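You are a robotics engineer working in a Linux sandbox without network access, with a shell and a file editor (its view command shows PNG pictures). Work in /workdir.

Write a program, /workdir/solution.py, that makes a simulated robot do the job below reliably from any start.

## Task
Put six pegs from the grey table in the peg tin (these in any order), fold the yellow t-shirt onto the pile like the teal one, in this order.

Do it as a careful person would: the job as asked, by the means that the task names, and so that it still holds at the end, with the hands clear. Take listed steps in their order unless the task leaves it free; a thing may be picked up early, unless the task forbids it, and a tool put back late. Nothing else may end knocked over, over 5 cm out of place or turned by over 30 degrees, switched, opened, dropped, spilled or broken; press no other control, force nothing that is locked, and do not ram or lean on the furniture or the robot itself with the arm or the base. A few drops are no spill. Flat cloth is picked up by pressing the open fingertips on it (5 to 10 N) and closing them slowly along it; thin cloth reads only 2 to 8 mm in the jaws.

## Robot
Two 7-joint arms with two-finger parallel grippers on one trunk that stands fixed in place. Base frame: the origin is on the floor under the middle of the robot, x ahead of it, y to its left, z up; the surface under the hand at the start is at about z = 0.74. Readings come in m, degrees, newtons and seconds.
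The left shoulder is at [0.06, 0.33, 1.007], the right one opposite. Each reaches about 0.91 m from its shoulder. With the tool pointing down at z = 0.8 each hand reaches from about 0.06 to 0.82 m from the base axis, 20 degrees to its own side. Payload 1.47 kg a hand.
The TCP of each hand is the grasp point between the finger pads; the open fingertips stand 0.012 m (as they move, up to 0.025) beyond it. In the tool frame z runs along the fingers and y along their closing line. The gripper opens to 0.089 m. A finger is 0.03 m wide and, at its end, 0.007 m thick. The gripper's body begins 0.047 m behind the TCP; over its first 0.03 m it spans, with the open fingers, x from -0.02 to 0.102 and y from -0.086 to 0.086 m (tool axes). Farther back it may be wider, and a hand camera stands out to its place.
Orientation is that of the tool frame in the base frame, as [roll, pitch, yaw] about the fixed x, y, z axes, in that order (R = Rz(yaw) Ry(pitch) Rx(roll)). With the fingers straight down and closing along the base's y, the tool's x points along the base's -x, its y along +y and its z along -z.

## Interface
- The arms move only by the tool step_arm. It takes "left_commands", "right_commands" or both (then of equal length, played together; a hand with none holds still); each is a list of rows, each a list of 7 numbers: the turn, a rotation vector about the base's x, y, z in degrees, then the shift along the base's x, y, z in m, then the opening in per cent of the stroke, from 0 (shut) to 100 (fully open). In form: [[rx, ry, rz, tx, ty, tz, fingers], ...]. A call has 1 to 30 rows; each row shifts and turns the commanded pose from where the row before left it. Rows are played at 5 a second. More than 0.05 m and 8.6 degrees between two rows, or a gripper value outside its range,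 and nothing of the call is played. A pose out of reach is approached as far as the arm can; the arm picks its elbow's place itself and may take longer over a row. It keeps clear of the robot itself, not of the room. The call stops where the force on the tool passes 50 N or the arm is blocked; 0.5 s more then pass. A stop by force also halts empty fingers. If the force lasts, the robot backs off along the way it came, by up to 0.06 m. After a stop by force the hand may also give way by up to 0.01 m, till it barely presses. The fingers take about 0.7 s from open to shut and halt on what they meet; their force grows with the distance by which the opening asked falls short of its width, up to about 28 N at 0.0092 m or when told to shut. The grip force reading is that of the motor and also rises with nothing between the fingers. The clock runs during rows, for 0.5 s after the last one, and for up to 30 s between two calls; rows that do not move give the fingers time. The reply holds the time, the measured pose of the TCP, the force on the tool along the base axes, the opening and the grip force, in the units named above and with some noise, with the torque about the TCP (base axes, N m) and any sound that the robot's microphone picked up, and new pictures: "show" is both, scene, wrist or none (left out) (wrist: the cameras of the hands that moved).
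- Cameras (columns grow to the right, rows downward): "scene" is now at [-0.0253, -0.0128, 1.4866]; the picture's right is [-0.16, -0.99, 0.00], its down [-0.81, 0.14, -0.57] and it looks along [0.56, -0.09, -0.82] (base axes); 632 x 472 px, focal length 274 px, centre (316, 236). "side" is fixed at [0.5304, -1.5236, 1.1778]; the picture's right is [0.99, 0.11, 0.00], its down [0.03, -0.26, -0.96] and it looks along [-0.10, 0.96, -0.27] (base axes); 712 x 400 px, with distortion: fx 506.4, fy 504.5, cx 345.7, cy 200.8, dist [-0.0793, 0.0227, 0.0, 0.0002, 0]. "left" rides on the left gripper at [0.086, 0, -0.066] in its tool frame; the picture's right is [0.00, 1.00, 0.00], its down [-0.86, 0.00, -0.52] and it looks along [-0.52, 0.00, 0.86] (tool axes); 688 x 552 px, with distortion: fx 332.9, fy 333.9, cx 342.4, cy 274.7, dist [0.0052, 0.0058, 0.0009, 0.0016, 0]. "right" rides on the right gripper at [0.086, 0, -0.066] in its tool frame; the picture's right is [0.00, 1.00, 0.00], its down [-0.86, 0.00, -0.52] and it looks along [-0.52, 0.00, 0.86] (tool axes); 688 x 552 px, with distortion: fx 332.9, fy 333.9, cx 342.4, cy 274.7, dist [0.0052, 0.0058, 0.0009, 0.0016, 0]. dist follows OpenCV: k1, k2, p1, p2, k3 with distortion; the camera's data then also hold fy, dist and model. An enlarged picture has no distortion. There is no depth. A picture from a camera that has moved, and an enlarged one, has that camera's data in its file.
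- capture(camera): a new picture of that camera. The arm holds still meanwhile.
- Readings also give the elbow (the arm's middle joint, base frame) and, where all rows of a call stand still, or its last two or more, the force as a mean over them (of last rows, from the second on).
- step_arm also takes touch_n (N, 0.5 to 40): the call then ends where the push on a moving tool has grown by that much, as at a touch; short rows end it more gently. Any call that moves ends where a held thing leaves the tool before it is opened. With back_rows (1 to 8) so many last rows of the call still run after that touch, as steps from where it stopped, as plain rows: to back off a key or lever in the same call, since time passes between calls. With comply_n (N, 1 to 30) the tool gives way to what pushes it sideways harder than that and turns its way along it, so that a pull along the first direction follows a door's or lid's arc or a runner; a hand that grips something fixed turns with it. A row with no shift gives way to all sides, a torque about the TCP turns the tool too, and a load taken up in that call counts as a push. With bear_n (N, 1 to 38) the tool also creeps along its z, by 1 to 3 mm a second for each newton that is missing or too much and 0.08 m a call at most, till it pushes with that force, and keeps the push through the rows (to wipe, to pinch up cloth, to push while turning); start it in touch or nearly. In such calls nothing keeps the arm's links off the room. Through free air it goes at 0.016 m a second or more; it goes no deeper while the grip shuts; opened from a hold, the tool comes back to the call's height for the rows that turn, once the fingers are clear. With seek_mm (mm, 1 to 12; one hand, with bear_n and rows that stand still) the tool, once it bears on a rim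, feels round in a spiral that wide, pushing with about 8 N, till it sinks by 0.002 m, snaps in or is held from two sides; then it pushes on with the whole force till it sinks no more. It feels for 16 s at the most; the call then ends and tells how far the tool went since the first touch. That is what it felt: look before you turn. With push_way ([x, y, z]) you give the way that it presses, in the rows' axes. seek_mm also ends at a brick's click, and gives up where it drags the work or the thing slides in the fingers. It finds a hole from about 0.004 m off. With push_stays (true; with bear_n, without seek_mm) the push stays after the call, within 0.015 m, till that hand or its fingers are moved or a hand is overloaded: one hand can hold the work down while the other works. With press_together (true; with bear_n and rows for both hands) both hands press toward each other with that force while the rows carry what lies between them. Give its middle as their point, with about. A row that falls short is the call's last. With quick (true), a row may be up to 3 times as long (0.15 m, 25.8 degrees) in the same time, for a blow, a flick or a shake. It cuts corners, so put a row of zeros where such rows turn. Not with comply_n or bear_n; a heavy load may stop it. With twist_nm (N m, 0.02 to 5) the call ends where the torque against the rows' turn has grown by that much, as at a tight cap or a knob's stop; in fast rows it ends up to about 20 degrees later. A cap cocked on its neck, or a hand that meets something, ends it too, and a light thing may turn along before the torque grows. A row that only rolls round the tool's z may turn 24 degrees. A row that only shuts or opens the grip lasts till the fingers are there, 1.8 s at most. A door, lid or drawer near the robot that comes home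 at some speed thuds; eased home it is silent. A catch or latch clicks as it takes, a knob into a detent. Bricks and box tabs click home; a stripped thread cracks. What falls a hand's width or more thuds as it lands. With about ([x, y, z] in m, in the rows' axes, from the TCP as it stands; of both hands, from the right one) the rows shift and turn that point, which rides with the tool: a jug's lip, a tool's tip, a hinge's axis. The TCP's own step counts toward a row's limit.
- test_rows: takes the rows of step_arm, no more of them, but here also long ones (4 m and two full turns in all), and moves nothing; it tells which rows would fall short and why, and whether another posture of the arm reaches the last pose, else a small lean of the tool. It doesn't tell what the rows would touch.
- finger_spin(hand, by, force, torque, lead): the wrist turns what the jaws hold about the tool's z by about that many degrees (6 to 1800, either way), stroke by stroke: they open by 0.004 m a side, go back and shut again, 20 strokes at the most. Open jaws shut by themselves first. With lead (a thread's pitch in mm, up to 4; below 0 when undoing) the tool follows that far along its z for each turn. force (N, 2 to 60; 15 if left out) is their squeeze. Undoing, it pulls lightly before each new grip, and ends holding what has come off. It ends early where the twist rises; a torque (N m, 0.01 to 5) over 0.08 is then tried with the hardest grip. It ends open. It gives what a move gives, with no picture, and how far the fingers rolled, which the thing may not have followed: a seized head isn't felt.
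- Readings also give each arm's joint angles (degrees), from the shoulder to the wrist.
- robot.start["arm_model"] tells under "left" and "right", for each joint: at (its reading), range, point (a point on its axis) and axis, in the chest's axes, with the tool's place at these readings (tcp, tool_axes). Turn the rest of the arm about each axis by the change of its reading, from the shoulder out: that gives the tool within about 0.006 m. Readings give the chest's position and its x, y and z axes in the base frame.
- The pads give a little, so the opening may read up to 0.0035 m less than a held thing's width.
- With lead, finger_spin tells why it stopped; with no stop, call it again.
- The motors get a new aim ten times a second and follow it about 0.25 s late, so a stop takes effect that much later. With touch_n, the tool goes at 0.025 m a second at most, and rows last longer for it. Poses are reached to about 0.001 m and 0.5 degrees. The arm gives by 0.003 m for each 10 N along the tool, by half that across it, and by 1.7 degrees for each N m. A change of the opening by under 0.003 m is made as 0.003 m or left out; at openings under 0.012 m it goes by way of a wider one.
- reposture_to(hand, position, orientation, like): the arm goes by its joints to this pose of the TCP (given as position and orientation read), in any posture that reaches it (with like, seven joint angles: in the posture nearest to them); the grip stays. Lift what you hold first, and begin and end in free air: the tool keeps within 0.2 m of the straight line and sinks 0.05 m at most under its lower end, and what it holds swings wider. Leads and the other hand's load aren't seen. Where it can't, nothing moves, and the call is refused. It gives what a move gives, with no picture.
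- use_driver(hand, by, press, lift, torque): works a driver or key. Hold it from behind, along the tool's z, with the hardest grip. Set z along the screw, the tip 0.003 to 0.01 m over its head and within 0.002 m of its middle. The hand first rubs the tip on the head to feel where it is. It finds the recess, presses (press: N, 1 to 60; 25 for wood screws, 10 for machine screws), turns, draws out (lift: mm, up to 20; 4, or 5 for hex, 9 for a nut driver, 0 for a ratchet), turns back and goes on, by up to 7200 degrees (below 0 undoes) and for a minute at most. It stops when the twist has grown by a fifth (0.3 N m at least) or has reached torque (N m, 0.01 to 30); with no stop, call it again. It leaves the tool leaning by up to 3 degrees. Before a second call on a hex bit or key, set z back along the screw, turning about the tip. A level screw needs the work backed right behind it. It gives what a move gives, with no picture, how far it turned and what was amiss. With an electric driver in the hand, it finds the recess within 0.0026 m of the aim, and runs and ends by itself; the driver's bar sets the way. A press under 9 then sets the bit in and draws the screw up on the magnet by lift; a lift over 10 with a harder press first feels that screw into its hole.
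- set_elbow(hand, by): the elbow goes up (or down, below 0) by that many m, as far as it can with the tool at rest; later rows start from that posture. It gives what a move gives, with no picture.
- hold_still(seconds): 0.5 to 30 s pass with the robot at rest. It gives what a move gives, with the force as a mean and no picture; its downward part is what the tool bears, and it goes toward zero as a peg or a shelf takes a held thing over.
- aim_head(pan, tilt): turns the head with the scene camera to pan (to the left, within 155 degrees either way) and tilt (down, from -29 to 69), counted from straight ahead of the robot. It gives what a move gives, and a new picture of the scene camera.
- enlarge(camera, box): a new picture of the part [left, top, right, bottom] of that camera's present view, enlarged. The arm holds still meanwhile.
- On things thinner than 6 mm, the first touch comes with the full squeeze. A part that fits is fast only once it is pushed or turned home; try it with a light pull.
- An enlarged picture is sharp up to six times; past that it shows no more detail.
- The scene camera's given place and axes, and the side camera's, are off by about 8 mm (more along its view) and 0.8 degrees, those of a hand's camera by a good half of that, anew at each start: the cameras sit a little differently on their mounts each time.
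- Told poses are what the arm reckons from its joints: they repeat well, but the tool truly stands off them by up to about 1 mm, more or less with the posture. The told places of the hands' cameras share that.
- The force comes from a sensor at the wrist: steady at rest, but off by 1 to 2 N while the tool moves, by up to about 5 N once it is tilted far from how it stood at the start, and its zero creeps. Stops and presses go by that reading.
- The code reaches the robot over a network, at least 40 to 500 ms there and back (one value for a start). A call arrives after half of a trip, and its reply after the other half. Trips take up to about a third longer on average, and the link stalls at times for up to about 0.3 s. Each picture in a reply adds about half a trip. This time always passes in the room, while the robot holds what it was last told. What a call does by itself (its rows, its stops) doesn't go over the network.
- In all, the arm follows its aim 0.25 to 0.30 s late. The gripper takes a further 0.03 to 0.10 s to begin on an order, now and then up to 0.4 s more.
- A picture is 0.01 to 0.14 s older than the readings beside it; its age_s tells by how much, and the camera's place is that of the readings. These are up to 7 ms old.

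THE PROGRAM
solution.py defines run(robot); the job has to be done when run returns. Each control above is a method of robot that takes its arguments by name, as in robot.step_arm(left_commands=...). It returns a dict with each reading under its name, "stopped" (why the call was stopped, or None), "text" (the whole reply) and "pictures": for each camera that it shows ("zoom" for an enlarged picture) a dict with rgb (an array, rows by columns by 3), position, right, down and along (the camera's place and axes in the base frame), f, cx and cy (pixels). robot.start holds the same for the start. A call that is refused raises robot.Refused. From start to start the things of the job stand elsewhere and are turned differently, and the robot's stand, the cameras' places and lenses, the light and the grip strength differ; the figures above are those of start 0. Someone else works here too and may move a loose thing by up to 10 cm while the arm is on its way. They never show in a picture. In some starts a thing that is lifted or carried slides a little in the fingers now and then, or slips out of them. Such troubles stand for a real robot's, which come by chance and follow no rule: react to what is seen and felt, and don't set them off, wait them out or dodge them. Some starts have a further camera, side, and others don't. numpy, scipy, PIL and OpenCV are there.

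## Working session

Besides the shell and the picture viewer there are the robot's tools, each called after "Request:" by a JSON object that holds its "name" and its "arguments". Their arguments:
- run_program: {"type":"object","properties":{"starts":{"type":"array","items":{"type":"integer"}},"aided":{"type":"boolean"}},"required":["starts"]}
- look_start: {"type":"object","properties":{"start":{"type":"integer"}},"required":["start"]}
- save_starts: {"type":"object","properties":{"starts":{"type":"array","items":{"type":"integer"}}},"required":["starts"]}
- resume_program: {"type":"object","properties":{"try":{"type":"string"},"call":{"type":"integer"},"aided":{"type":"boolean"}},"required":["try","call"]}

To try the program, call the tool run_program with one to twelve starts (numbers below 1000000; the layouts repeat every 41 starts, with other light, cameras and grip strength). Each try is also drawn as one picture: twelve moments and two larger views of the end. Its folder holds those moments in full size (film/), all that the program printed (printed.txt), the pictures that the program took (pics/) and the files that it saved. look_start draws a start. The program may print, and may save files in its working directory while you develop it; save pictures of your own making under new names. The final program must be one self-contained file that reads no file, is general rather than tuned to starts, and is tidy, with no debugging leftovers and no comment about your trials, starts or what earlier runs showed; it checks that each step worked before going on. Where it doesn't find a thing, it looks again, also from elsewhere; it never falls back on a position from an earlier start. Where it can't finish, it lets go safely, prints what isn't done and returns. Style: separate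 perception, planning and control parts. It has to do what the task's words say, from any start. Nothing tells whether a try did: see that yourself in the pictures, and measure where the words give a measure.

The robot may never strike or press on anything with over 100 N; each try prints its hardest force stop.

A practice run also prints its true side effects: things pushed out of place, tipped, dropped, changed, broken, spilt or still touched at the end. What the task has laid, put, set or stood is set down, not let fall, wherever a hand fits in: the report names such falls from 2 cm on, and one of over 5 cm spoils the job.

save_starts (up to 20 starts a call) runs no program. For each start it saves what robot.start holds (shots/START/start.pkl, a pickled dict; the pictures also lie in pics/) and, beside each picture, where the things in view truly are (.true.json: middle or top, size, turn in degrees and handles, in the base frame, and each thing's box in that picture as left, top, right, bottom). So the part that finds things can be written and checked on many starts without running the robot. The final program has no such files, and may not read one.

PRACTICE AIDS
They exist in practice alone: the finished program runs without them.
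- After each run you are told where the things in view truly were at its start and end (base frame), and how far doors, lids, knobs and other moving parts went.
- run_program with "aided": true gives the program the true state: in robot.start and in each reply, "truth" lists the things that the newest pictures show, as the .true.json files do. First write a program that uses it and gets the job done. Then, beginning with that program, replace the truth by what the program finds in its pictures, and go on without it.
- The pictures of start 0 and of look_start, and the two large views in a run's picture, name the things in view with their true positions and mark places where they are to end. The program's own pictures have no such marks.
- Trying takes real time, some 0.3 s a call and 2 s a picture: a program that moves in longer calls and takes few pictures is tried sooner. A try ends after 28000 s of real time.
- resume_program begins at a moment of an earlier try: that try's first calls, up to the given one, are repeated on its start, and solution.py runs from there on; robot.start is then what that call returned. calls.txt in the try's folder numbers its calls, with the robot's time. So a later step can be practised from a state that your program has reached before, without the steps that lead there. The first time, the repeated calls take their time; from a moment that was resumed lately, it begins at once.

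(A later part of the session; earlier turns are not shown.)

```bash
cd /workdir; mkdir -p dev; cat > dev/mont.py <<'E'
import sys, pickle, numpy as np, cv2
def mont(ims, cols, w=None):
    if w: ims=[cv2.resize(i,(w,int(i.shape[0]*w/i.shape[1])),interpolation=cv2.INTER_AREA) for i in ims]
    H=max(i.shape[0] for i in ims); W=max(i.shape[1] for i in ims)
    rows=(len(ims)+cols-1)//cols
    o=np.zeros((rows*H,cols*W,3),np.uint8)
    for k,i in enumerate(ims):
        o[k//cols*H:k//cols*H+i.shape[0],k%cols*W:k%cols*W+i.shape[1]]=i
    return o
def lab(i,t):
    i=np.ascontiguousarray(i).copy(); cv2.putText(i,str(t),(5,25),0,0.8,(255,0,255),2); return i
def save(p,i): cv2.imwrite(p,i[...,::-1])
E
python3 - <<'E'
import sys; sys.path.insert(0,'dev')
from mont import *
import json
ims=[]
for s in range(20):
    d=pickle.load(open(f'shots/{s}/start.pkl','rb'))
    ims.append(lab(d['pictures']['scene']['rgb'],s))
    T=json.load(open(f'shots/{s}/pics/000_scene.true.json'))['things']
    print(s,list(d['pictures']),d['left_position'],d['right_position'],d['chest position'],d['head pan, tilt'],d['pictures']['scene']['f'],d['pictures']['left']['f'],d['pictures']['left']['rgb'].shape)
    for t in T:
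        if t['name']=='peg': print('    peg',t['centre'],t['size'],t['yaw'])
        else: print('   ',{k:v for k,v in t.items() if k not in('box','own_corners')})
save('dev/m0.png',mont(ims[:9],3))
save('dev/m1.png',mont(ims[9:18],3))
E
```

```text
0 ['scene', 'right', 'left', 'side'] [0.4264, 0.1805, 1.0307] [0.3847, -0.2569, 1.0532] [-0.0002, -0.0002, 1.0069] [-9.5, 55.3] 274.1 332.9 (552, 688, 3)
    peg [0.659, -0.649, 0.748] [0.098, 0.015, 0.015] 8.0
    {'name': 'peg tin', 'top': [0.805, 0.388, 0.744], 'size': [0.154, 0.144], 'yaw': 12.0}
    peg [0.393, -0.658, 0.748] [0.098, 0.015, 0.015] 127.0
    peg [0.378, 0.426, 0.748] [0.098, 0.015, 0.015] 87.0
    peg [0.621, 0.388, 0.748] [0.098, 0.015, 0.015] 132.0
    peg [0.458, 0.158, 0.748] [0.098, 0.015, 0.015] 148.0
    peg [0.394, -0.428, 0.748] [0.098, 0.015, 0.015] 169.0
    {'name': 'yellow t-shirt', 'centre': [0.576, -0.055, 0.742], 'corners': [[0.344, 0.112, 0.742], [0.345, -0.221, 0.742], [0.691, -0.307, 0.743], [0.691, 0.198, 0.743]], 'top_z': 0.748, 'lies_open': 1.0, 'neck': [0.779, -0.055, 0.742]}
1 ['scene', 'right', 'left', 'side'] [0.3936, 0.2435, 1.0689] [0.4385, -0.1477, 0.9899] [-0.0001, -0.0, 1.0069] [-1.4, 50.9] 295.5 332.9 (552, 688, 3)
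    peg [0.462, -0.25, 0.748] [0.098, 0.015, 0.015] 11.0
    {'name': 'peg tin', 'top': [0.878, 0.413, 0.744], 'size': [0.154, 0.144], 'yaw': -103.0}
    peg [0.423, -0.339, 0.748] [0.098, 0.015, 0.015] -56.0
    peg [0.667, 0.359, 0.748] [0.098, 0.015, 0.015] 14.0
    peg [0.567, 0.49, 0.748] [0.098, 0.015, 0.015] 125.0
    peg [0.495, 0.279, 0.748] [0.098, 0.015, 0.015] 24.0
    peg [0.601, -0.545, 0.748] [0.098, 0.015, 0.015] -129.0
    {'name': 'yellow t-shirt', 'centre': [0.576, 0.045, 0.742], 'corners': [[0.344, 0.212, 0.742], [0.345, -0.121, 0.742], [0.691, -0.207, 0.743], [0.691, 0.298, 0.743]], 'top_z': 0.748, 'lies_open': 1.0, 'neck': [0.779, 0.045, 0.742]}
    {'name': 'folded teal t-shirt', 'centre': [0.659, -0.348, 0.771], 'size': [0.189, 0.229, 0.021], 'yaw': -90.0, 'tilt': 0, 'foot_top_z': [0.761, 0.782]}
    {'name': 'folded blue t-shirt', 'centre': [0.669, -0.345, 0.75], 'size': [0.189, 0.229, 0.021], 'yaw': -93.0, 'tilt': 0, 'foot_top_z': [0.738, 0.762]}
2 ['scene', 'right', 'left', 'side'] [0.4292, 0.3744, 1.0203] [0.3897, -0.0408, 1.0587] [0.0, -0.0001, 1.0069] [3.1, 51.0] 258.5 332.9 (552, 688, 3)
    peg [0.519, -0.484, 0.748] [0.098, 0.015, 0.015] -175.0
    {'name': 'peg tin', 'top': [0.756, 0.53, 0.744], 'size': [0.154, 0.144], 'yaw': -123.0}
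    peg [0.504, 0.564, 0.748] [0.098, 0.015, 0.015] -62.0
    peg [0.571, 0.579, 0.748] [0.098, 0.015, 0.015] 104.0
    peg [0.474, 0.394, 0.748] [0.098, 0.015, 0.015] 29.0
    peg [0.484, -0.227, 0.748] [0.098, 0.015, 0.015] -26.0
    peg [0.508, -0.344, 0.748] [0.098, 0.015, 0.015] 52.0
    {'name': 'yellow t-shirt', 'centre': [0.626, 0.095, 0.742], 'corners': [[0.395, 0.262, 0.742], [0.395, -0.071, 0.742], [0.741, -0.157, 0.743], [0.741, 0.347, 0.743]], 'top_z': 0.748, 'lies_open': 1.0, 'neck': [0.829, 0.095, 0.742]}
    {'name': 'peg tin', 'centre': [0.756, 0.53, 0.765], 'size': [0.16, 0.15, 0.05], 'yaw': -123.0, 'tilt': 0, 'foot_top_z': [0.74, 0.79]}
3 ['scene', 'right', 'left', 'side'] [0.5872, 0.3177, 1.0115] [0.3746, -0.1127, 1.0812] [0.0001, 0.0002, 1.0069] [1.8, 50.7] 276.1 332.9 (552, 688, 3)
    peg [0.43, -0.476, 0.748] [0.098, 0.015, 0.015] 79.0
    {'name': 'peg tin', 'top': [0.833, 0.454, 0.744], 'size': [0.154, 0.144], 'yaw': -88.0}
    peg [0.406, -0.281, 0.748] [0.098, 0.015, 0.015] 30.0
    peg [0.434, 0.494, 0.748] [0.098, 0.015, 0.015] -81.0
    peg [0.463, 0.272, 0.748] [0.098, 0.015, 0.015] 92.0
    peg [0.409, -0.195, 0.748] [0.098, 0.015, 0.015] 12.0
    peg [0.52, 0.339, 0.748] [0.098, 0.015, 0.015] -116.0
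    {'name': 'yellow t-shirt', 'centre': [0.576, -0.005, 0.742], 'corners': [[0.344, 0.162, 0.742], [0.345, -0.171, 0.742], [0.691, -0.257, 0.743], [0.691, 0.248, 0.743]], 'top_z': 0.748, 'lies_open': 1.0, 'neck': [0.779, -0.005, 0.742]}
    {'name': 'peg tin', 'centre': [0.833, 0.454, 0.765], 'size': [0.16, 0.15, 0.05], 'yaw': -88.0, 'tilt': 0, 'foot_top_z': [0.74, 0.79]}
4 ['scene', 'right', 'left', 'side'] [0.4364, 0.1545, 1.0488] [0.4269, -0.1782, 1.0382] [0.0, -0.0001, 1.007] [-11.0, 55.2] 242.1 332.9 (552, 688, 3)
    peg [0.613, 0.357, 0.748] [0.098, 0.015, 0.015] -30.0
    {'name': 'peg tin', 'top': [0.833, 0.281, 0.744], 'size': [0.154, 0.144], 'yaw': 88.0}
    peg [0.416, -0.475, 0.748] [0.098, 0.015, 0.015] -89.0
    peg [0.386, -0.356, 0.748] [0.098, 0.015, 0.015] 114.0
    peg [0.495, 0.326, 0.748] [0.098, 0.015, 0.015] -47.0
    peg [0.717, 0.284, 0.748] [0.098, 0.015, 0.015] -97.0
    peg [0.541, -0.636, 0.748] [0.098, 0.015, 0.015] -77.0
    {'name': 'yellow t-shirt', 'centre': [0.526, -0.055, 0.742], 'corners': [[0.294, 0.112, 0.742], [0.295, -0.221, 0.742], [0.641, -0.307, 0.743], [0.641, 0.198, 0.743]], 'top_z': 0.748, 'lies_open': 1.0, 'neck': [0.729, -0.055, 0.742]}
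    {'name': 'folded teal t-shirt', 'centre': [0.624, -0.449, 0.771], 'size': [0.189, 0.229, 0.021], 'yaw': -100.0, 'tilt': 0, 'foot_top_z': [0.761, 0.782]}
    {'name': 'folded blue t-shirt', 'centre': [0.634, -0.451, 0.75], 'size': [0.189, 0.229, 0.021], 'yaw': -102.0, 'tilt': 0, 'foot_top_z': [0.738, 0.762]}
5 ['scene', 'right', 'left', 'side'] [0.4198, 0.1948, 1.0189] [0.4325, -0.1654, 1.034] [0.0002, -0.0001, 1.0069] [-4.8, 52.8] 262.8 332.9 (552, 688, 3)
    peg [0.415, 0.397, 0.748] [0.098, 0.015, 0.015] -28.0
    {'name': 'peg tin', 'top': [0.58, 0.37, 0.744], 'size': [0.154, 0.144], 'yaw': -90.0}
    peg [0.806, 0.378, 0.748] [0.098, 0.015, 0.015] -152.0
    peg [0.399, -0.563, 0.748] [0.098, 0.015, 0.015] -171.0
    peg [0.637, -0.685, 0.748] [0.098, 0.015, 0.015] -75.0
    peg [0.632, 0.5, 0.748] [0.098, 0.015, 0.015] 177.0
    peg [0.526, -0.592, 0.748] [0.098, 0.015, 0.015] 166.0
    {'name': 'yellow t-shirt', 'centre': [0.572, 0.004, 0.742], 'corners': [[0.335, 0.162, 0.742], [0.347, -0.17, 0.742], [0.696, -0.243, 0.743], [0.677, 0.261, 0.743]], 'top_z': 0.748, 'lies_open': 1.0, 'neck': [0.775, 0.012, 0.742]}
    {'name': 'peg tin', 'centre': [0.58, 0.37, 0.765], 'size': [0.16, 0.15, 0.05], 'yaw': -90.0, 'tilt': 0, 'foot_top_z': [0.74, 0.79]}
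    {'name': 'folded teal t-shirt', 'centre': [0.585, -0.385, 0.771], 'size': [0.189, 0.229, 0.021], 'yaw': -91.0, 'tilt': 0, 'foot_top_z': [0.761, 0.782]}
    {'name': 'folded blue t-shirt', 'centre': [0.595, -0.382, 0.75], 'size': [0.189, 0.229, 0.021], 'yaw': -93.0, 'tilt': 0, 'foot_top_z': [0.738, 0.762]}
6 ['scene', 'right', 'left', 'side'] [0.4041, 0.2255, 1.0311] [0.4464, -0.1226, 1.0559] [-0.0002, 0.0001, 1.007] [2.3, 50.5] 314.4 332.9 (552, 688, 3)
    peg [0.527, -0.485, 0.748] [0.098, 0.015, 0.015] 89.0
    {'name': 'peg tin', 'top': [0.63, 0.47, 0.744], 'size': [0.154, 0.144], 'yaw': -90.0}
    peg [0.839, 0.331, 0.748] [0.098, 0.015, 0.015] -147.0
    peg [0.46, -0.504, 0.748] [0.098, 0.015, 0.015] 48.0
    peg [0.465, 0.397, 0.748] [0.098, 0.015, 0.015] 23.0
    peg [0.462, 0.588, 0.748] [0.098, 0.015, 0.015] -137.0
    peg [0.73, -0.468, 0.748] [0.098, 0.015, 0.015] 159.0
    {'name': 'yellow t-shirt', 'centre': [0.631, 0.114, 0.742], 'corners': [[0.403, 0.285, 0.742], [0.396, -0.048, 0.742], [0.741, -0.141, 0.743], [0.751, 0.364, 0.743]], 'top_z': 0.749, 'lies_open': 1.0, 'neck': [0.834, 0.11, 0.742]}
    {'name': 'folded teal t-shirt', 'centre': [0.723, -0.291, 0.771], 'size': [0.189, 0.229, 0.021], 'yaw': -95.0, 'tilt': 0, 'foot_top_z': [0.761, 0.782]}
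    {'name': 'peg tin', 'centre': [0.63, 0.47, 0.765], 'size': [0.16, 0.15, 0.05], 'yaw': -90.0, 'tilt': 0, 'foot_top_z': [0.74, 0.79]}
    {'name': 'folded blue t-shirt', 'centre': [0.733, -0.292, 0.75], 'size': [0.189, 0.229, 0.021], 'yaw': -97.0, 'tilt': 0, 'foot_top_z': [0.738, 0.762]}
7 ['scene', 'right', 'left', 'side'] [0.5188, 0.0938, 0.9765] [0.4369, -0.4033, 1.0496] [0.0002, -0.0001, 1.0071] [-8.3, 56.1] 302.6 332.9 (552, 688, 3)
    peg [0.378, 0.086, 0.748] [0.098, 0.015, 0.015] -6.0
    {'name': 'peg tin', 'top': [0.54, 0.298, 0.744], 'size': [0.154, 0.144], 'yaw': -84.0}
    peg [0.366, 0.398, 0.748] [0.098, 0.015, 0.015] -54.0
    peg [0.446, -0.593, 0.748] [0.098, 0.015, 0.015] 125.0
    peg [0.346, -0.618, 0.748] [0.098, 0.015, 0.015] 170.0
    peg [0.579, -0.683, 0.748] [0.098, 0.015, 0.015] 153.0
    peg [0.411, 0.277, 0.748] [0.098, 0.015, 0.015] -113.0
    {'name': 'yellow t-shirt', 'centre': [0.526, -0.105, 0.742], 'corners': [[0.295, 0.062, 0.742], [0.295, -0.271, 0.742], [0.641, -0.357, 0.743], [0.641, 0.147, 0.743]], 'top_z': 0.748, 'lies_open': 1.0, 'neck': [0.729, -0.105, 0.742]}
    {'name': 'peg tin', 'centre': [0.54, 0.298, 0.765], 'size': [0.16, 0.15, 0.05], 'yaw': -84.0, 'tilt': 0, 'foot_top_z': [0.74, 0.79]}
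    {'name': 'folded teal t-shirt', 'centre': [0.655, -0.491, 0.771], 'size': [0.189, 0.229, 0.021], 'yaw': -100.0, 'tilt': 0, 'foot_top_z': [0.761, 0.782]}
    {'name': 'folded blue t-shirt', 'centre': [0.665, -0.494, 0.75], 'size': [0.189, 0.229, 0.021], 'yaw': -102.0, 'tilt': 0, 'foot_top_z': [0.738, 0.762]}
8 ['scene', 'right', 'left', 'side'] [0.439, 0.1439, 1.0256] [0.3988, -0.2345, 1.0662] [0.0, 0.0001, 1.0071] [-8.2, 50.5] 236.9 332.9 (552, 688, 3)
    peg [0.515, -0.426, 0.748] [0.098, 0.015, 0.015] 80.0
    {'name': 'peg tin', 'top': [0.63, 0.27, 0.744], 'size': [0.154, 0.144], 'yaw': -90.0}
    peg [0.445, -0.502, 0.748] [0.098, 0.015, 0.015] -127.0
    peg [0.462, 0.37, 0.748] [0.098, 0.015, 0.015] -126.0
    peg [0.455, 0.22, 0.748] [0.098, 0.015, 0.015] 143.0
    peg [0.88, 0.201, 0.748] [0.098, 0.015, 0.015] 31.0
    peg [0.514, -0.698, 0.748] [0.098, 0.015, 0.015] 87.0
    {'name': 'yellow t-shirt', 'centre': [0.626, -0.105, 0.742], 'corners': [[0.395, 0.062, 0.742], [0.395, -0.271, 0.742], [0.741, -0.357, 0.743], [0.741, 0.148, 0.743]], 'top_z': 0.748, 'lies_open': 1.0, 'neck': [0.829, -0.105, 0.742]}
    {'name': 'peg tin', 'centre': [0.63, 0.27, 0.765], 'size': [0.16, 0.15, 0.05], 'yaw': -90.0, 'tilt': 0, 'foot_top_z': [0.74, 0.79]}
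9 ['scene', 'right', 'left', 'side'] [0.39, 0.249, 1.0661] [0.4413, -0.1381, 1.0016] [-0.0002, 0.0, 1.0071] [-5.0, 54.7] 251.7 332.9 (552, 688, 3)
    peg [0.4, 0.473, 0.748] [0.098, 0.015, 0.015] -96.0
    {'name': 'peg tin', 'top': [0.758, 0.378, 0.744], 'size': [0.154, 0.144], 'yaw': -4.0}
    peg [0.473, -0.622, 0.748] [0.098, 0.015, 0.015] -160.0
    peg [0.421, -0.316, 0.748] [0.098, 0.015, 0.015] -92.0
    peg [0.493, 0.365, 0.748] [0.098, 0.015, 0.015] -88.0
    peg [0.571, 0.456, 0.748] [0.098, 0.015, 0.015] -177.0
    peg [0.45, -0.217, 0.748] [0.098, 0.015, 0.015] 4.0
    {'name': 'yellow t-shirt', 'centre': [0.576, -0.005, 0.742], 'corners': [[0.344, 0.162, 0.742], [0.345, -0.171, 0.742], [0.691, -0.257, 0.743], [0.691, 0.248, 0.743]], 'top_z': 0.748, 'lies_open': 1.0, 'neck': [0.779, -0.005, 0.742]}
    {'name': 'folded teal t-shirt', 'centre': [0.629, -0.416, 0.771], 'size': [0.189, 0.229, 0.021], 'yaw': -108.0, 'tilt': 0, 'foot_top_z': [0.761, 0.782]}
    {'name': 'folded blue t-shirt', 'centre': [0.639, -0.414, 0.75], 'size': [0.189, 0.229, 0.021], 'yaw': -111.0, 'tilt': 0, 'foot_top_z': [0.738, 0.762]}
10 ['scene', 'right', 'left', 'side'] [0.4315, 0.167, 1.0078] [0.4344, -0.1594, 1.0067] [0.0001, -0.0001, 1.007] [-8.3, 56.2] 260.0 332.9 (552, 688, 3)
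    peg [0.572, 0.436, 0.748] [0.098, 0.015, 0.015] 150.0
    peg [0.388, 0.292, 0.748] [0.098, 0.015, 0.015] -20.0
    peg [0.395, -0.582, 0.748] [0.098, 0.015, 0.015] -134.0
    peg [0.369, -0.491, 0.748] [0.098, 0.015, 0.015] 159.0
    peg [0.505, 0.333, 0.748] [0.098, 0.015, 0.015] -113.0
    peg [0.339, -0.284, 0.748] [0.098, 0.015, 0.015] 97.0
    {'name': 'yellow t-shirt', 'centre': [0.516, 0.009, 0.742], 'corners': [[0.284, 0.175, 0.742], [0.285, -0.158, 0.742], [0.632, -0.243, 0.743], [0.63, 0.262, 0.743]], 'top_z': 0.748, 'lies_open': 1.0, 'neck': [0.719, 0.01, 0.742]}
    {'name': 'folded teal t-shirt', 'centre': [0.656, -0.393, 0.771], 'size': [0.189, 0.229, 0.021], 'yaw': -87.0, 'tilt': 0, 'foot_top_z': [0.761, 0.782]}
    {'name': 'folded blue t-shirt', 'centre': [0.667, -0.387, 0.75], 'size': [0.189, 0.229, 0.021], 'yaw': -89.0, 'tilt': 0, 'foot_top_z': [0.738, 0.762]}
11 ['scene', 'right', 'left', 'side'] [0.4392, 0.2994, 0.9887] [0.447, -0.1188, 1.018] [-0.0003, 0.0001, 1.0068] [-0.1, 54.8] 251.7 332.9 (552, 688, 3)
    peg [0.501, 0.53, 0.748] [0.098, 0.015, 0.015] -145.0
    {'name': 'peg tin', 'top': [0.809, 0.446, 0.744], 'size': [0.154, 0.144], 'yaw': -74.0}
    peg [0.329, 0.522, 0.748] [0.098, 0.015, 0.015] 139.0
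    peg [0.563, 0.431, 0.748] [0.098, 0.015, 0.015] -129.0
    peg [0.362, -0.406, 0.748] [0.098, 0.015, 0.015] 32.0
    peg [0.29, -0.28, 0.748] [0.098, 0.015, 0.015] 70.0
    peg [0.451, -0.527, 0.748] [0.098, 0.015, 0.015] 113.0
    {'name': 'yellow t-shirt', 'centre': [0.476, 0.045, 0.742], 'corners': [[0.245, 0.212, 0.742], [0.245, -0.121, 0.742], [0.591, -0.207, 0.743], [0.591, 0.297, 0.743]], 'top_z': 0.748, 'lies_open': 1.0, 'neck': [0.679, 0.045, 0.742]}
    {'name': 'folded teal t-shirt', 'centre': [0.587, -0.336, 0.771], 'size': [0.189, 0.229, 0.021], 'yaw': -98.0, 'tilt': 0, 'foot_top_z': [0.761, 0.782]}
    {'name': 'folded blue t-shirt', 'centre': [0.597, -0.34, 0.75], 'size': [0.189, 0.229, 0.021], 'yaw': -100.0, 'tilt': 0, 'foot_top_z': [0.738, 0.762]}
12 ['scene', 'right', 'left', 'side'] [0.4461, 0.1251, 0.9881] [0.4621, -0.3092, 1.0377] [-0.0001, 0.0001, 1.0069] [-6.8, 51.9] 264.3 332.9 (552, 688, 3)
    peg [0.579, 0.355, 0.748] [0.098, 0.015, 0.015] -133.0
    peg [0.445, 0.264, 0.748] [0.098, 0.015, 0.015] 103.0
    peg [0.562, -0.468, 0.748] [0.098, 0.015, 0.015] -13.0
    peg [0.514, -0.579, 0.748] [0.098, 0.015, 0.015] -104.0
    peg [0.567, -0.371, 0.748] [0.098, 0.015, 0.015] -38.0
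    peg [0.589, 0.141, 0.748] [0.098, 0.015, 0.015] 90.0
    {'name': 'yellow t-shirt', 'centre': [0.676, -0.105, 0.742], 'corners': [[0.445, 0.062, 0.742], [0.445, -0.271, 0.742], [0.791, -0.357, 0.743], [0.791, 0.148, 0.743]], 'top_z': 0.748, 'lies_open': 1.0, 'neck': [0.879, -0.105, 0.742]}
    {'name': 'peg tin', 'centre': [0.737, 0.338, 0.765], 'size': [0.16, 0.15, 0.05], 'yaw': -13.0, 'tilt': 0, 'foot_top_z': [0.74, 0.79]}
13 ['scene', 'right', 'left', 'side'] [0.5369, 0.3376, 1.0096] [0.4401, -0.1407, 0.9957] [0.0001, -0.0001, 1.0071] [-2.8, 55.4] 258.9 332.9 (552, 688, 3)
    peg [0.354, 0.312, 0.748] [0.098, 0.015, 0.015] 107.0
    {'name': 'peg tin', 'top': [0.53, 0.37, 0.744], 'size': [0.154, 0.144], 'yaw': -90.0}
    peg [0.378, 0.439, 0.748] [0.098, 0.015, 0.015] -122.0
    peg [0.429, -0.446, 0.748] [0.098, 0.015, 0.015] -163.0
    peg [0.703, 0.43, 0.748] [0.098, 0.015, 0.015] -75.0
    peg [0.323, -0.416, 0.748] [0.098, 0.015, 0.015] 54.0
    peg [0.443, -0.368, 0.748] [0.098, 0.015, 0.015] 32.0
    {'name': 'yellow t-shirt', 'centre': [0.526, -0.005, 0.742], 'corners': [[0.294, 0.162, 0.742], [0.295, -0.171, 0.742], [0.641, -0.257, 0.743], [0.641, 0.248, 0.743]], 'top_z': 0.748, 'lies_open': 1.0, 'neck': [0.729, -0.005, 0.742]}
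    {'name': 'peg tin', 'centre': [0.53, 0.37, 0.765], 'size': [0.16, 0.15, 0.05], 'yaw': -90.0, 'tilt': 0, 'foot_top_z': [0.74, 0.79]}
    {'name': 'folded teal t-shirt', 'centre': [0.69, -0.379, 0.771], 'size': [0.189, 0.229, 0.021], 'yaw': -97.0, 'tilt': 0, 'foot_top_z': [0.761, 0.782]}
    {'name': 'folded blue t-shirt', 'centre': [0.7, -0.383, 0.75], 'size': [0.189, 0.229, 0.021], 'yaw': -99.0, 'tilt': 0, 'foot_top_z': [0.738, 0.762]}
14 ['scene', 'right', 'left', 'side'] [0.4255, 0.1797, 1.007] [0.4328, -0.1638, 1.0234] [-0.0001, 0.0002, 1.007] [-0.4, 52.0] 323.2 332.9 (552, 688, 3)
    peg [0.443, -0.393, 0.748] [0.098, 0.015, 0.015] -139.0
    peg [0.493, 0.343, 0.748] [0.098, 0.015, 0.015] 152.0
    peg [0.48, -0.223, 0.748] [0.098, 0.015, 0.015] 14.0
    peg [0.715, -0.594, 0.748] [0.098, 0.015, 0.015] -107.0
    peg [0.519, 0.189, 0.748] [0.098, 0.015, 0.015] 17.0
    peg [0.475, 0.473, 0.748] [0.098, 0.015, 0.015] -131.0
    {'name': 'yellow t-shirt', 'centre': [0.626, -0.005, 0.742], 'corners': [[0.394, 0.162, 0.742], [0.395, -0.171, 0.742], [0.741, -0.257, 0.743], [0.741, 0.248, 0.743]], 'top_z': 0.748, 'lies_open': 1.0, 'neck': [0.829, -0.005, 0.742]}
    {'name': 'folded teal t-shirt', 'centre': [0.691, -0.402, 0.771], 'size': [0.189, 0.229, 0.021], 'yaw': -91.0, 'tilt': 0, 'foot_top_z': [0.761, 0.782]}
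    {'name': 'peg tin', 'centre': [0.717, 0.394, 0.765], 'size': [0.16, 0.15, 0.05], 'yaw': -127.0, 'tilt': 0, 'foot_top_z': [0.74, 0.79]}
    {'name': 'folded blue t-shirt', 'centre': [0.701, -0.401, 0.75], 'size': [0.189, 0.229, 0.021], 'yaw': -94.0, 'tilt': 0, 'foot_top_z': [0.738, 0.762]}
15 ['scene', 'right', 'left', 'side'] [0.3985, 0.2355, 1.0591] [0.4573, -0.0702, 1.041] [-0.0001, 0.0001, 1.007] [0.1, 52.9] 274.1 332.9 (552, 688, 3)
    peg [0.546, 0.586, 0.748] [0.098, 0.015, 0.015] -66.0
    peg [0.525, -0.151, 0.748] [0.098, 0.015, 0.015] -3.0
    peg [0.496, -0.482, 0.748] [0.098, 0.015, 0.015] 80.0
    peg [0.542, 0.316, 0.748] [0.098, 0.015, 0.015] 170.0
    peg [0.488, 0.397, 0.748] [0.098, 0.015, 0.015] -51.0
    peg [0.504, -0.343, 0.748] [0.098, 0.015, 0.015] -109.0
    {'name': 'yellow t-shirt', 'centre': [0.626, 0.095, 0.742], 'corners': [[0.394, 0.262, 0.742], [0.395, -0.071, 0.742], [0.741, -0.157, 0.743], [0.741, 0.348, 0.743]], 'top_z': 0.748, 'lies_open': 1.0, 'neck': [0.829, 0.095, 0.742]}
    {'name': 'folded teal t-shirt', 'centre': [0.694, -0.32, 0.771], 'size': [0.189, 0.229, 0.021], 'yaw': -60.0, 'tilt': 0, 'foot_top_z': [0.761, 0.782]}
    {'name': 'folded blue t-shirt', 'centre': [0.7, -0.316, 0.75], 'size': [0.189, 0.229, 0.021], 'yaw': -63.0, 'tilt': 0, 'foot_top_z': [0.738, 0.762]}
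16 ['scene', 'right', 'left', 'side'] [0.4302, 0.1702, 1.069] [0.4332, -0.1622, 0.9923] [0.0, 0.0001, 1.0071] [0.2, 53.0] 245.4 332.9 (552, 688, 3)
    peg [0.356, 0.435, 0.748] [0.098, 0.015, 0.015] -7.0
    peg [0.428, 0.256, 0.748] [0.098, 0.015, 0.015] -121.0
    peg [0.39, -0.263, 0.748] [0.098, 0.015, 0.015] -74.0
    peg [0.476, 0.509, 0.748] [0.098, 0.015, 0.015] 177.0
    peg [0.338, -0.478, 0.748] [0.098, 0.015, 0.015] 32.0
    peg [0.546, -0.583, 0.748] [0.098, 0.015, 0.015] -4.0
    {'name': 'yellow t-shirt', 'centre': [0.535, 0.018, 0.742], 'corners': [[0.302, 0.183, 0.742], [0.305, -0.15, 0.742], [0.652, -0.233, 0.743], [0.647, 0.272, 0.743]], 'top_z': 0.748, 'lies_open': 1.0, 'neck': [0.738, 0.02, 0.742]}
    {'name': 'folded teal t-shirt', 'centre': [0.589, -0.397, 0.771], 'size': [0.189, 0.229, 0.021], 'yaw': -101.0, 'tilt': 0, 'foot_top_z': [0.761, 0.782]}
    {'name': 'folded blue t-shirt', 'centre': [0.599, -0.399, 0.75], 'size': [0.189, 0.229, 0.021], 'yaw': -104.0, 'tilt': 0, 'foot_top_z': [0.738, 0.762]}
17 ['scene', 'right', 'left', 'side'] [0.412, 0.2113, 1.0812] [0.4346, -0.1596, 1.0403] [0.0001, 0.0002, 1.0069] [-7.8, 50.7] 322.3 332.9 (552, 688, 3)
    peg [0.414, -0.478, 0.748] [0.098, 0.015, 0.015] 164.0
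    {'name': 'peg tin', 'top': [0.726, 0.335, 0.744], 'size': [0.154, 0.144], 'yaw': 120.0}
    peg [0.462, 0.277, 0.748] [0.098, 0.015, 0.015] -38.0
    peg [0.405, -0.64, 0.748] [0.098, 0.015, 0.015] 66.0
    peg [0.469, -0.251, 0.748] [0.098, 0.015, 0.015] 15.0
    peg [0.46, 0.449, 0.748] [0.098, 0.015, 0.015] -131.0
    peg [0.663, 0.477, 0.748] [0.098, 0.015, 0.015] -17.0
    {'name': 'yellow t-shirt', 'centre': [0.576, -0.055, 0.742], 'corners': [[0.344, 0.112, 0.742], [0.345, -0.221, 0.742], [0.691, -0.307, 0.743], [0.691, 0.198, 0.743]], 'top_z': 0.748, 'lies_open': 1.0, 'neck': [0.779, -0.055, 0.742]}
18 ['scene', 'right', 'left', 'side'] [0.3896, 0.2488, 1.0812] [0.4476, -0.1163, 1.0403] [-0.0, 0.0001, 1.0071] [1.8, 55.6] 263.1 332.9 (552, 688, 3)
    peg [0.295, 0.455, 0.748] [0.098, 0.015, 0.015] 19.0
    {'name': 'peg tin', 'top': [0.767, 0.456, 0.744], 'size': [0.154, 0.144], 'yaw': 117.0}
    peg [0.589, -0.55, 0.748] [0.098, 0.015, 0.015] -173.0
    peg [0.568, 0.393, 0.748] [0.098, 0.015, 0.015] -11.0
    peg [0.557, 0.543, 0.748] [0.098, 0.015, 0.015] -163.0
    peg [0.357, -0.291, 0.748] [0.098, 0.015, 0.015] 72.0
    peg [0.469, -0.535, 0.748] [0.098, 0.015, 0.015] 159.0
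    {'name': 'yellow t-shirt', 'centre': [0.476, 0.045, 0.742], 'corners': [[0.245, 0.212, 0.742], [0.245, -0.121, 0.742], [0.591, -0.207, 0.743], [0.591, 0.297, 0.743]], 'top_z': 0.748, 'lies_open': 1.0, 'neck': [0.679, 0.045, 0.742]}
    {'name': 'folded teal t-shirt', 'centre': [0.537, -0.354, 0.771], 'size': [0.189, 0.229, 0.021], 'yaw': -101.0, 'tilt': 0, 'foot_top_z': [0.761, 0.782]}
    {'name': 'folded blue t-shirt', 'centre': [0.547, -0.356, 0.75], 'size': [0.189, 0.229, 0.021], 'yaw': -104.0, 'tilt': 0, 'foot_top_z': [0.738, 0.762]}
19 ['scene', 'right', 'left', 'side'] [0.394, 0.2429, 1.0604] [0.3785, -0.1001, 1.0706] [-0.0, -0.0001, 1.0068] [1.3, 55.3] 236.6 332.9 (552, 688, 3)
    peg [0.339, 0.309, 0.748] [0.098, 0.015, 0.015] 43.0
    peg [0.361, -0.236, 0.748] [0.098, 0.015, 0.015] 92.0
    peg [0.508, 0.512, 0.748] [0.098, 0.015, 0.015] 119.0
    peg [0.479, -0.566, 0.748] [0.098, 0.015, 0.015] 159.0
    peg [0.381, -0.385, 0.748] [0.098, 0.015, 0.015] -97.0
    peg [0.388, 0.538, 0.748] [0.098, 0.015, 0.015] -155.0
    {'name': 'yellow t-shirt', 'centre': [0.476, 0.045, 0.742], 'corners': [[0.245, 0.212, 0.742], [0.245, -0.121, 0.742], [0.591, -0.207, 0.743], [0.591, 0.297, 0.743]], 'top_z': 0.748, 'lies_open': 1.0, 'neck': [0.679, 0.045, 0.742]}
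    {'name': 'folded teal t-shirt', 'centre': [0.547, -0.381, 0.771], 'size': [0.189, 0.229, 0.021], 'yaw': -105.0, 'tilt': 0, 'foot_top_z': [0.761, 0.782]}
```

View /workdir/dev/m0.png

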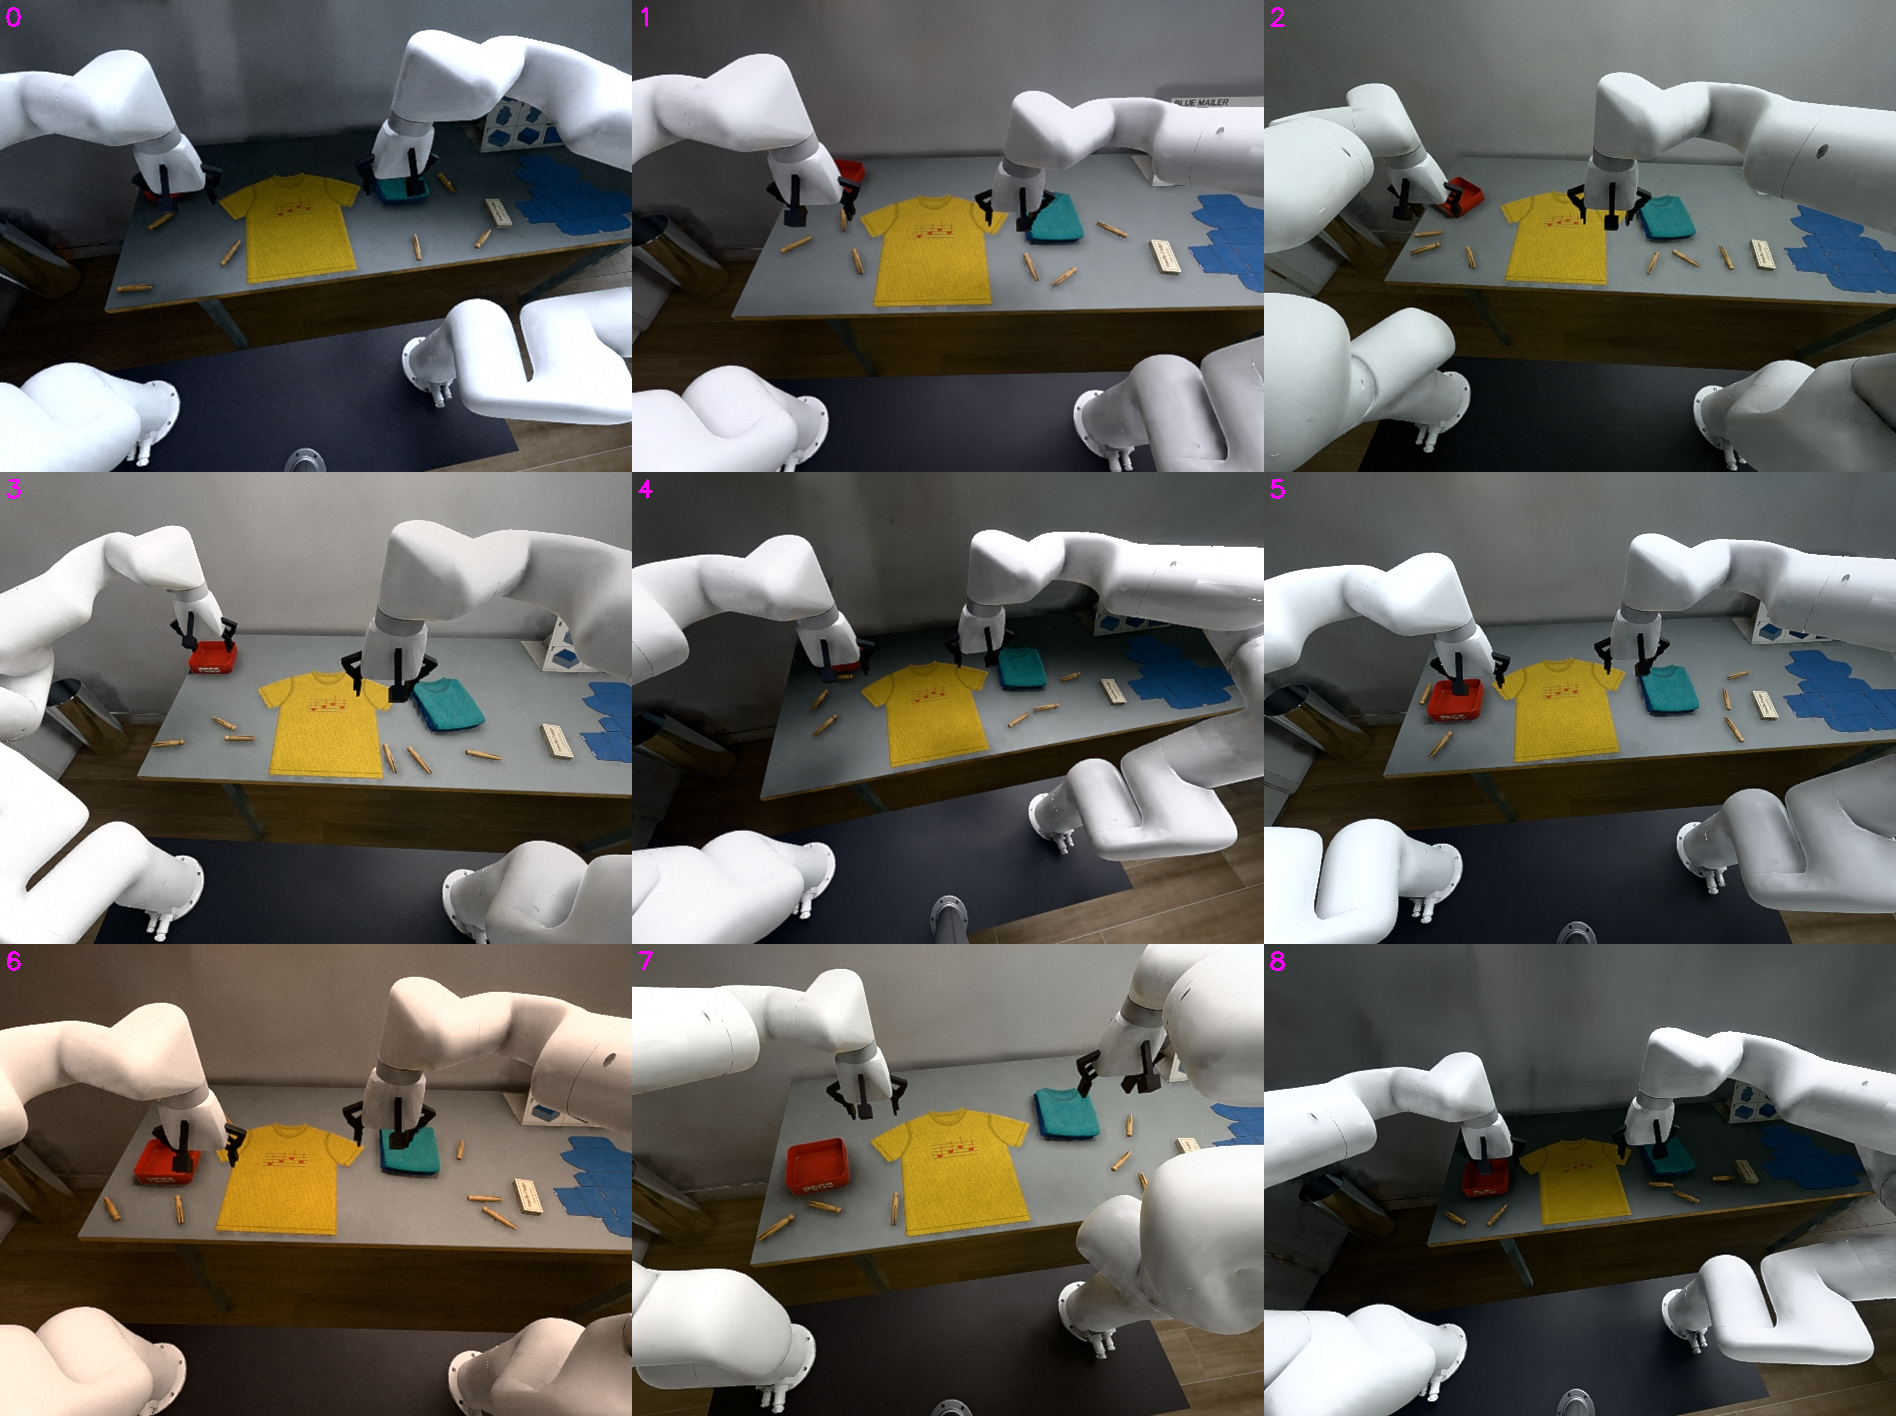

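Request:
{"name": "save_starts", "arguments": {"starts": [20,21,22,23,24,25,26,27,28,29,30,31,32,33,34,35,36,37,38,39]}}

```text
shots/20: start.pkl, pics/000_scene.true.json, pics/000_right.true.json, pics/000_left.true.json, pics/000_side.true.json
shots/21: start.pkl, pics/000_scene.true.json, pics/000_right.true.json, pics/000_left.true.json, pics/000_side.true.json
shots/22: start.pkl, pics/000_scene.true.json, pics/000_right.true.json, pics/000_left.true.json, pics/000_side.true.json
shots/23: start.pkl, pics/000_scene.true.json, pics/000_right.true.json, pics/000_left.true.json, pics/000_side.true.json
shots/24: start.pkl, pics/000_scene.true.json, pics/000_right.true.json, pics/000_left.true.json, pics/000_side.true.json
shots/25: start.pkl, pics/000_scene.true.json, pics/000_right.true.json, pics/000_left.true.json, pics/000_side.true.json
shots/26: start.pkl, pics/000_scene.true.json, pics/000_right.true.json, pics/000_left.true.json, pics/000_side.true.json
shots/27: start.pkl, pics/000_scene.true.json, pics/000_right.true.json, pics/000_left.true.json, pics/000_side.true.json
shots/28: start.pkl, pics/000_scene.true.json, pics/000_right.true.json, pics/000_left.true.json, pics/000_side.true.json
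shots/29: start.pkl, pics/000_scene.true.json, pics/000_right.true.json, pics/000_left.true.json, pics/000_side.true.json
shots/30: start.pkl, pics/000_scene.true.json, pics/000_right.true.json, pics/000_left.true.json, pics/000_side.true.json
shots/31: start.pkl, pics/000_scene.true.json, pics/000_right.true.json, pics/000_left.true.json, pics/000_side.true.json
shots/32: start.pkl, pics/000_scene.true.json, pics/000_right.true.json, pics/000_left.true.json, pics/000_side.true.json
shots/33: start.pkl, pics/000_scene.true.json, pics/000_right.true.json, pics/000_left.true.json, pics/000_side.true.json
shots/34: start.pkl, pics/000_scene.true.json, pics/000_right.true.json, pics/000_left.true.json, pics/000_side.true.json
shots/35: start.pkl, pics/000_scene.true.json, pics/000_right.true.json, pics/000_left.true.json, pics/000_side.true.json
shots/36: start.pkl, pics/000_scene.true.json, pics/000_right.true.json, pics/000_left.true.json, pics/000_side.true.json
shots/37: start.pkl, pics/000_scene.true.json, pics/000_right.true.json, pics/000_left.true.json, pics/000_side.true.json
shots/38: start.pkl, pics/000_scene.true.json, pics/000_right.true.json, pics/000_left.true.json, pics/000_side.true.json
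shots/39: start.pkl, pics/000_scene.true.json, pics/000_right.true.json, pics/000_left.true.json, pics/000_side.true.json
```

Request:
{"name": "save_starts", "arguments": {"starts": [40,41,42,43,44,45,46,47,48,49]}}

```text
shots/40: start.pkl, pics/000_scene.true.json, pics/000_right.true.json, pics/000_left.true.json, pics/000_side.true.json
shots/41: start.pkl, pics/000_scene.true.json, pics/000_right.true.json, pics/000_left.true.json, pics/000_side.true.json
shots/42: start.pkl, pics/000_scene.true.json, pics/000_right.true.json, pics/000_left.true.json, pics/000_side.true.json
shots/43: start.pkl, pics/000_scene.true.json, pics/000_right.true.json, pics/000_left.true.json, pics/000_side.true.json
shots/44: start.pkl, pics/000_scene.true.json, pics/000_right.true.json, pics/000_left.true.json, pics/000_side.true.json
shots/45: start.pkl, pics/000_scene.true.json, pics/000_right.true.json, pics/000_left.true.json, pics/000_side.true.json
shots/46: start.pkl, pics/000_scene.true.json, pics/000_right.true.json, pics/000_left.true.json, pics/000_side.true.json
shots/47: start.pkl, pics/000_scene.true.json, pics/000_right.true.json, pics/000_left.true.json, pics/000_side.true.json
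shots/48: start.pkl, pics/000_scene.true.json, pics/000_right.true.json, pics/000_left.true.json, pics/000_side.true.json
shots/49: start.pkl, pics/000_scene.true.json, pics/000_right.true.json, pics/000_left.true.json, pics/000_side.true.json
```

Request:
{"name": "look_start", "arguments": {"start": 7}}

```text
time_s: 0.0
left_position: [0.5188, 0.0938, 0.9765]
left_orientation: [180.0, 0.0, -180.0]
left_ft_force: [0.0, 0.0, 0.0]
left_moment: [0.0, 0.0, 0.0]
left_opening: 0.0887
left_finger_force: 0.1
left_joint angles: [4.0, 9.2, 24.9, 105.1, -4.2, 66.6, -149.7]
left_elbow: [0.152, 0.3011, 1.2888]
right_position: [0.4369, -0.4033, 1.0496]
right_orientation: [179.9, -0.1, -179.8]
right_ft_force: [0.0, 0.0, 0.0]
right_moment: [0.0, 0.0, 0.0]
right_opening: 0.0887
right_finger_force: 0.1
right_joint angles: [-60.8, -25.7, 40.6, 121.4, 16.7, 79.2, 153.4]
right_elbow: [0.045, -0.234, 1.2879]
chest position: [0.0002, -0.0001, 1.0071]
chest axes: [[1.0, 0.0, 0.0], [0.0, 1.0, 0.0], [0.0, 0.0, 1.0]]
head pan, tilt: [-8.3, 56.1]
pictures: runs/004_start7/pics/000_scene.png, runs/004_start7/pics/000_right.png, runs/004_start7/pics/000_left.png, runs/004_start7/pics/000_side.png
```

```bash
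cd /workdir; python3 - <<'E'
import sys; sys.path.insert(0,'dev')
from mont import *
import json,glob
L={}
for s in range(50):
    T={}
    pegs=[]
    for f in glob.glob(f'shots/{s}/pics/*.true.json'):
        for t in json.load(open(f))['things']:
            if t['name']=='peg':
                if t['centre'][:2]+[t['yaw']] not in pegs: pegs.append(t['centre'][:2]+[t['yaw']])
            elif t['name']=='peg tin': T['tin']=(t.get('top') or t['centre'])[:2]+[t['yaw']]
            elif 'teal' in t['name']: T['teal']=t['centre'][:2]+[t['yaw']]; T['tsz']=t['size']
            elif 'blue t' in t['name']: T['blue']=t['centre'][:2]+[t['yaw']]
            elif 'yellow' in t['name']:
                T['shirt']=t['centre'][:2]+[round(float(np.degrees(np.arctan2(t['neck'][1]-t['centre'][1],t['neck'][0]-t['centre'][0]))),1)]; T['corners']=t['corners']; T['neck']=t['neck']
            else: T.setdefault('other',set()).add(t['name'])
    T['pegs']=pegs
    if 'other' in T: T['other']=list(T['other'])
    L[s]=T
    P=np.array(pegs)
    print(s,'shirt',T['shirt'],'tin',T.get('tin'),'teal',T.get('teal'),'npeg',len(pegs),(P[:,1]>T['shirt'][1]).sum(),T.get('other',''))
json.dump(L,open('dev/layouts.json','w'))
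P=np.array([p for T in L.values() for p in T['pegs']])
print(P.min(0),P.max(0))
ims=[]
for s in [1,5,7,10,15,16]:
    d=pickle.load(open(f'shots/{s}/start.pkl','rb'))
    ims.append(lab(d['pictures']['right']['rgb'],s))
save('dev/m0.png',mont(ims,3))
E
```

```text
0 shirt [0.576, -0.055, 0.0] tin [0.805, 0.388, 12.0] teal None npeg 6 3 
1 shirt [0.576, 0.045, 0.0] tin [0.878, 0.413, -103.0] teal [0.659, -0.348, -90.0] npeg 6 3 
2 shirt [0.626, 0.095, 0.0] tin [0.756, 0.53, -123.0] teal None npeg 6 3 
3 shirt [0.576, -0.005, 0.0] tin [0.833, 0.454, -88.0] teal None npeg 6 3 
4 shirt [0.526, -0.055, 0.0] tin [0.833, 0.281, 88.0] teal [0.624, -0.449, -100.0] npeg 6 3 
5 shirt [0.572, 0.004, 2.3] tin [0.58, 0.37, -90.0] teal [0.585, -0.385, -91.0] npeg 6 3 
6 shirt [0.631, 0.114, -1.1] tin [0.63, 0.47, -90.0] teal [0.723, -0.291, -95.0] npeg 6 3 
7 shirt [0.526, -0.105, 0.0] tin [0.54, 0.298, -84.0] teal [0.655, -0.491, -100.0] npeg 6 3 
8 shirt [0.626, -0.105, 0.0] tin [0.63, 0.27, -90.0] teal None npeg 6 3 
9 shirt [0.576, -0.005, 0.0] tin [0.758, 0.378, -4.0] teal [0.629, -0.416, -108.0] npeg 6 3 
10 shirt [0.516, 0.009, 0.3] tin None teal [0.656, -0.393, -87.0] npeg 6 3 
11 shirt [0.476, 0.045, 0.0] tin [0.809, 0.446, -74.0] teal [0.587, -0.336, -98.0] npeg 6 3 
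12 shirt [0.676, -0.105, 0.0] tin [0.737, 0.338, -13.0] teal None npeg 6 3 
13 shirt [0.526, -0.005, 0.0] tin [0.53, 0.37, -90.0] teal [0.69, -0.379, -97.0] npeg 6 3 
14 shirt [0.626, -0.005, 0.0] tin [0.717, 0.394, -127.0] teal [0.691, -0.402, -91.0] npeg 6 3 
15 shirt [0.626, 0.095, 0.0] tin None teal [0.694, -0.32, -60.0] npeg 6 3 
16 shirt [0.535, 0.018, 0.6] tin None teal [0.589, -0.397, -101.0] npeg 6 3 
17 shirt [0.576, -0.055, 0.0] tin [0.726, 0.335, 120.0] teal None npeg 6 3 
18 shirt [0.476, 0.045, 0.0] tin [0.767, 0.456, 117.0] teal [0.537, -0.354, -101.0] npeg 6 3 
19 shirt [0.476, 0.045, 0.0] tin None teal [0.547, -0.381, -105.0] npeg 6 3 
20 shirt [0.676, 0.045, 0.0] tin [0.754, 0.421, -96.0] teal None npeg 6 3 
21 shirt [0.468, 0.16, 0.0] tin [0.724, 0.584, 57.0] teal [0.523, -0.259, -86.0] npeg 6 3 
22 shirt [0.676, 0.095, 0.0] tin [0.765, 0.52, -8.0] teal None npeg 6 3 
23 shirt [0.676, -0.055, 0.0] tin [0.881, 0.364, -118.0] teal None npeg 6 3 
24 shirt [0.476, 0.045, 0.0] tin [0.743, 0.474, -107.0] teal None npeg 6 3 
25 shirt [0.553, -0.052, -0.6] tin [0.655, 0.359, 131.0] teal None npeg 6 3 
26 shirt [0.676, -0.055, 0.0] tin [0.767, 0.39, -68.0] teal [0.751, -0.451, -90.0] npeg 6 3 
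27 shirt [0.626, -0.055, 0.0] tin [0.68, 0.338, 3.0] teal [0.698, -0.474, -77.0] npeg 6 3 
28 shirt [0.526, -0.105, 0.0] tin [0.563, 0.319, 108.0] teal None npeg 6 3 
29 shirt [0.476, 0.045, 0.0] tin [0.748, 0.486, 166.0] teal [0.609, -0.339, -102.0] npeg 6 3 
30 shirt [0.626, -0.105, 0.0] tin [0.851, 0.279, 124.0] teal [0.679, -0.493, -87.0] npeg 6 3 
31 shirt [0.514, 0.111, -0.3] tin [0.63, 0.54, -133.0] teal [0.585, -0.313, -61.0] npeg 6 3 
32 shirt [0.526, -0.005, 0.0] tin [0.804, 0.409, 74.0] teal [0.561, -0.387, -98.0] npeg 6 3 
33 shirt [0.576, 0.095, 0.0] tin [0.608, 0.55, -91.0] teal [0.617, -0.339, -86.0] npeg 6 3 
34 shirt [0.619, 0.064, -0.8] tin [0.58, 0.42, -90.0] teal [0.61, -0.345, -89.0] npeg 6 3 
35 shirt [0.626, 0.095, 0.0] tin [0.663, 0.541, 92.0] teal [0.695, -0.298, -90.0] npeg 6 3 
36 shirt [0.626, -0.055, 0.0] tin [0.773, 0.359, -52.0] teal [0.638, -0.457, -71.0] npeg 6 3 
37 shirt [0.626, -0.005, 0.0] tin [0.935, 0.37, -103.0] teal None npeg 6 3 
38 shirt [0.652, -0.039, -1.1] tin [0.859, 0.384, 87.0] teal None npeg 6 3 
39 shirt [0.576, 0.095, 0.0] tin [0.764, 0.553, 81.0] teal None npeg 6 3 
40 shirt [0.476, 0.045, 0.0] tin [0.547, 0.511, 5.0] teal [0.51, -0.367, -87.0] npeg 6 3 
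41 shirt [0.576, -0.055, 0.0] tin [0.805, 0.388, 11.0] teal [0.692, -0.46, -89.0] npeg 6 3 
42 shirt [0.576, 0.045, 0.0] tin [0.878, 0.413, -103.0] teal [0.659, -0.348, -90.0] npeg 6 3 
43 shirt [0.626, 0.095, 0.0] tin [0.756, 0.53, -123.0] teal [0.697, -0.297, -81.0] npeg 6 3 
44 shirt [0.576, -0.005, 0.0] tin [0.833, 0.454, -88.0] teal [0.625, -0.407, -77.0] npeg 6 3 
45 shirt [0.526, -0.055, 0.0] tin [0.833, 0.281, 88.0] teal [0.624, -0.449, -100.0] npeg 6 3 
46 shirt [0.572, 0.004, 2.3] tin [0.58, 0.37, -90.0] teal [0.585, -0.385, -91.0] npeg 6 3 
47 shirt [0.631, 0.114, -1.1] tin [0.63, 0.47, -90.0] teal [0.723, -0.29, -95.0] npeg 6 3 
48 shirt [0.526, -0.105, 0.0] tin [0.54, 0.298, -84.0] teal [0.655, -0.491, -100.0] npeg 6 3 
49 shirt [0.626, -0.105, 0.0] tin [0.63, 0.27, -90.0] teal None npeg 6 3 
[   0.279   -0.705 -177.   ] [  0.88    0.602 177.   ]
```

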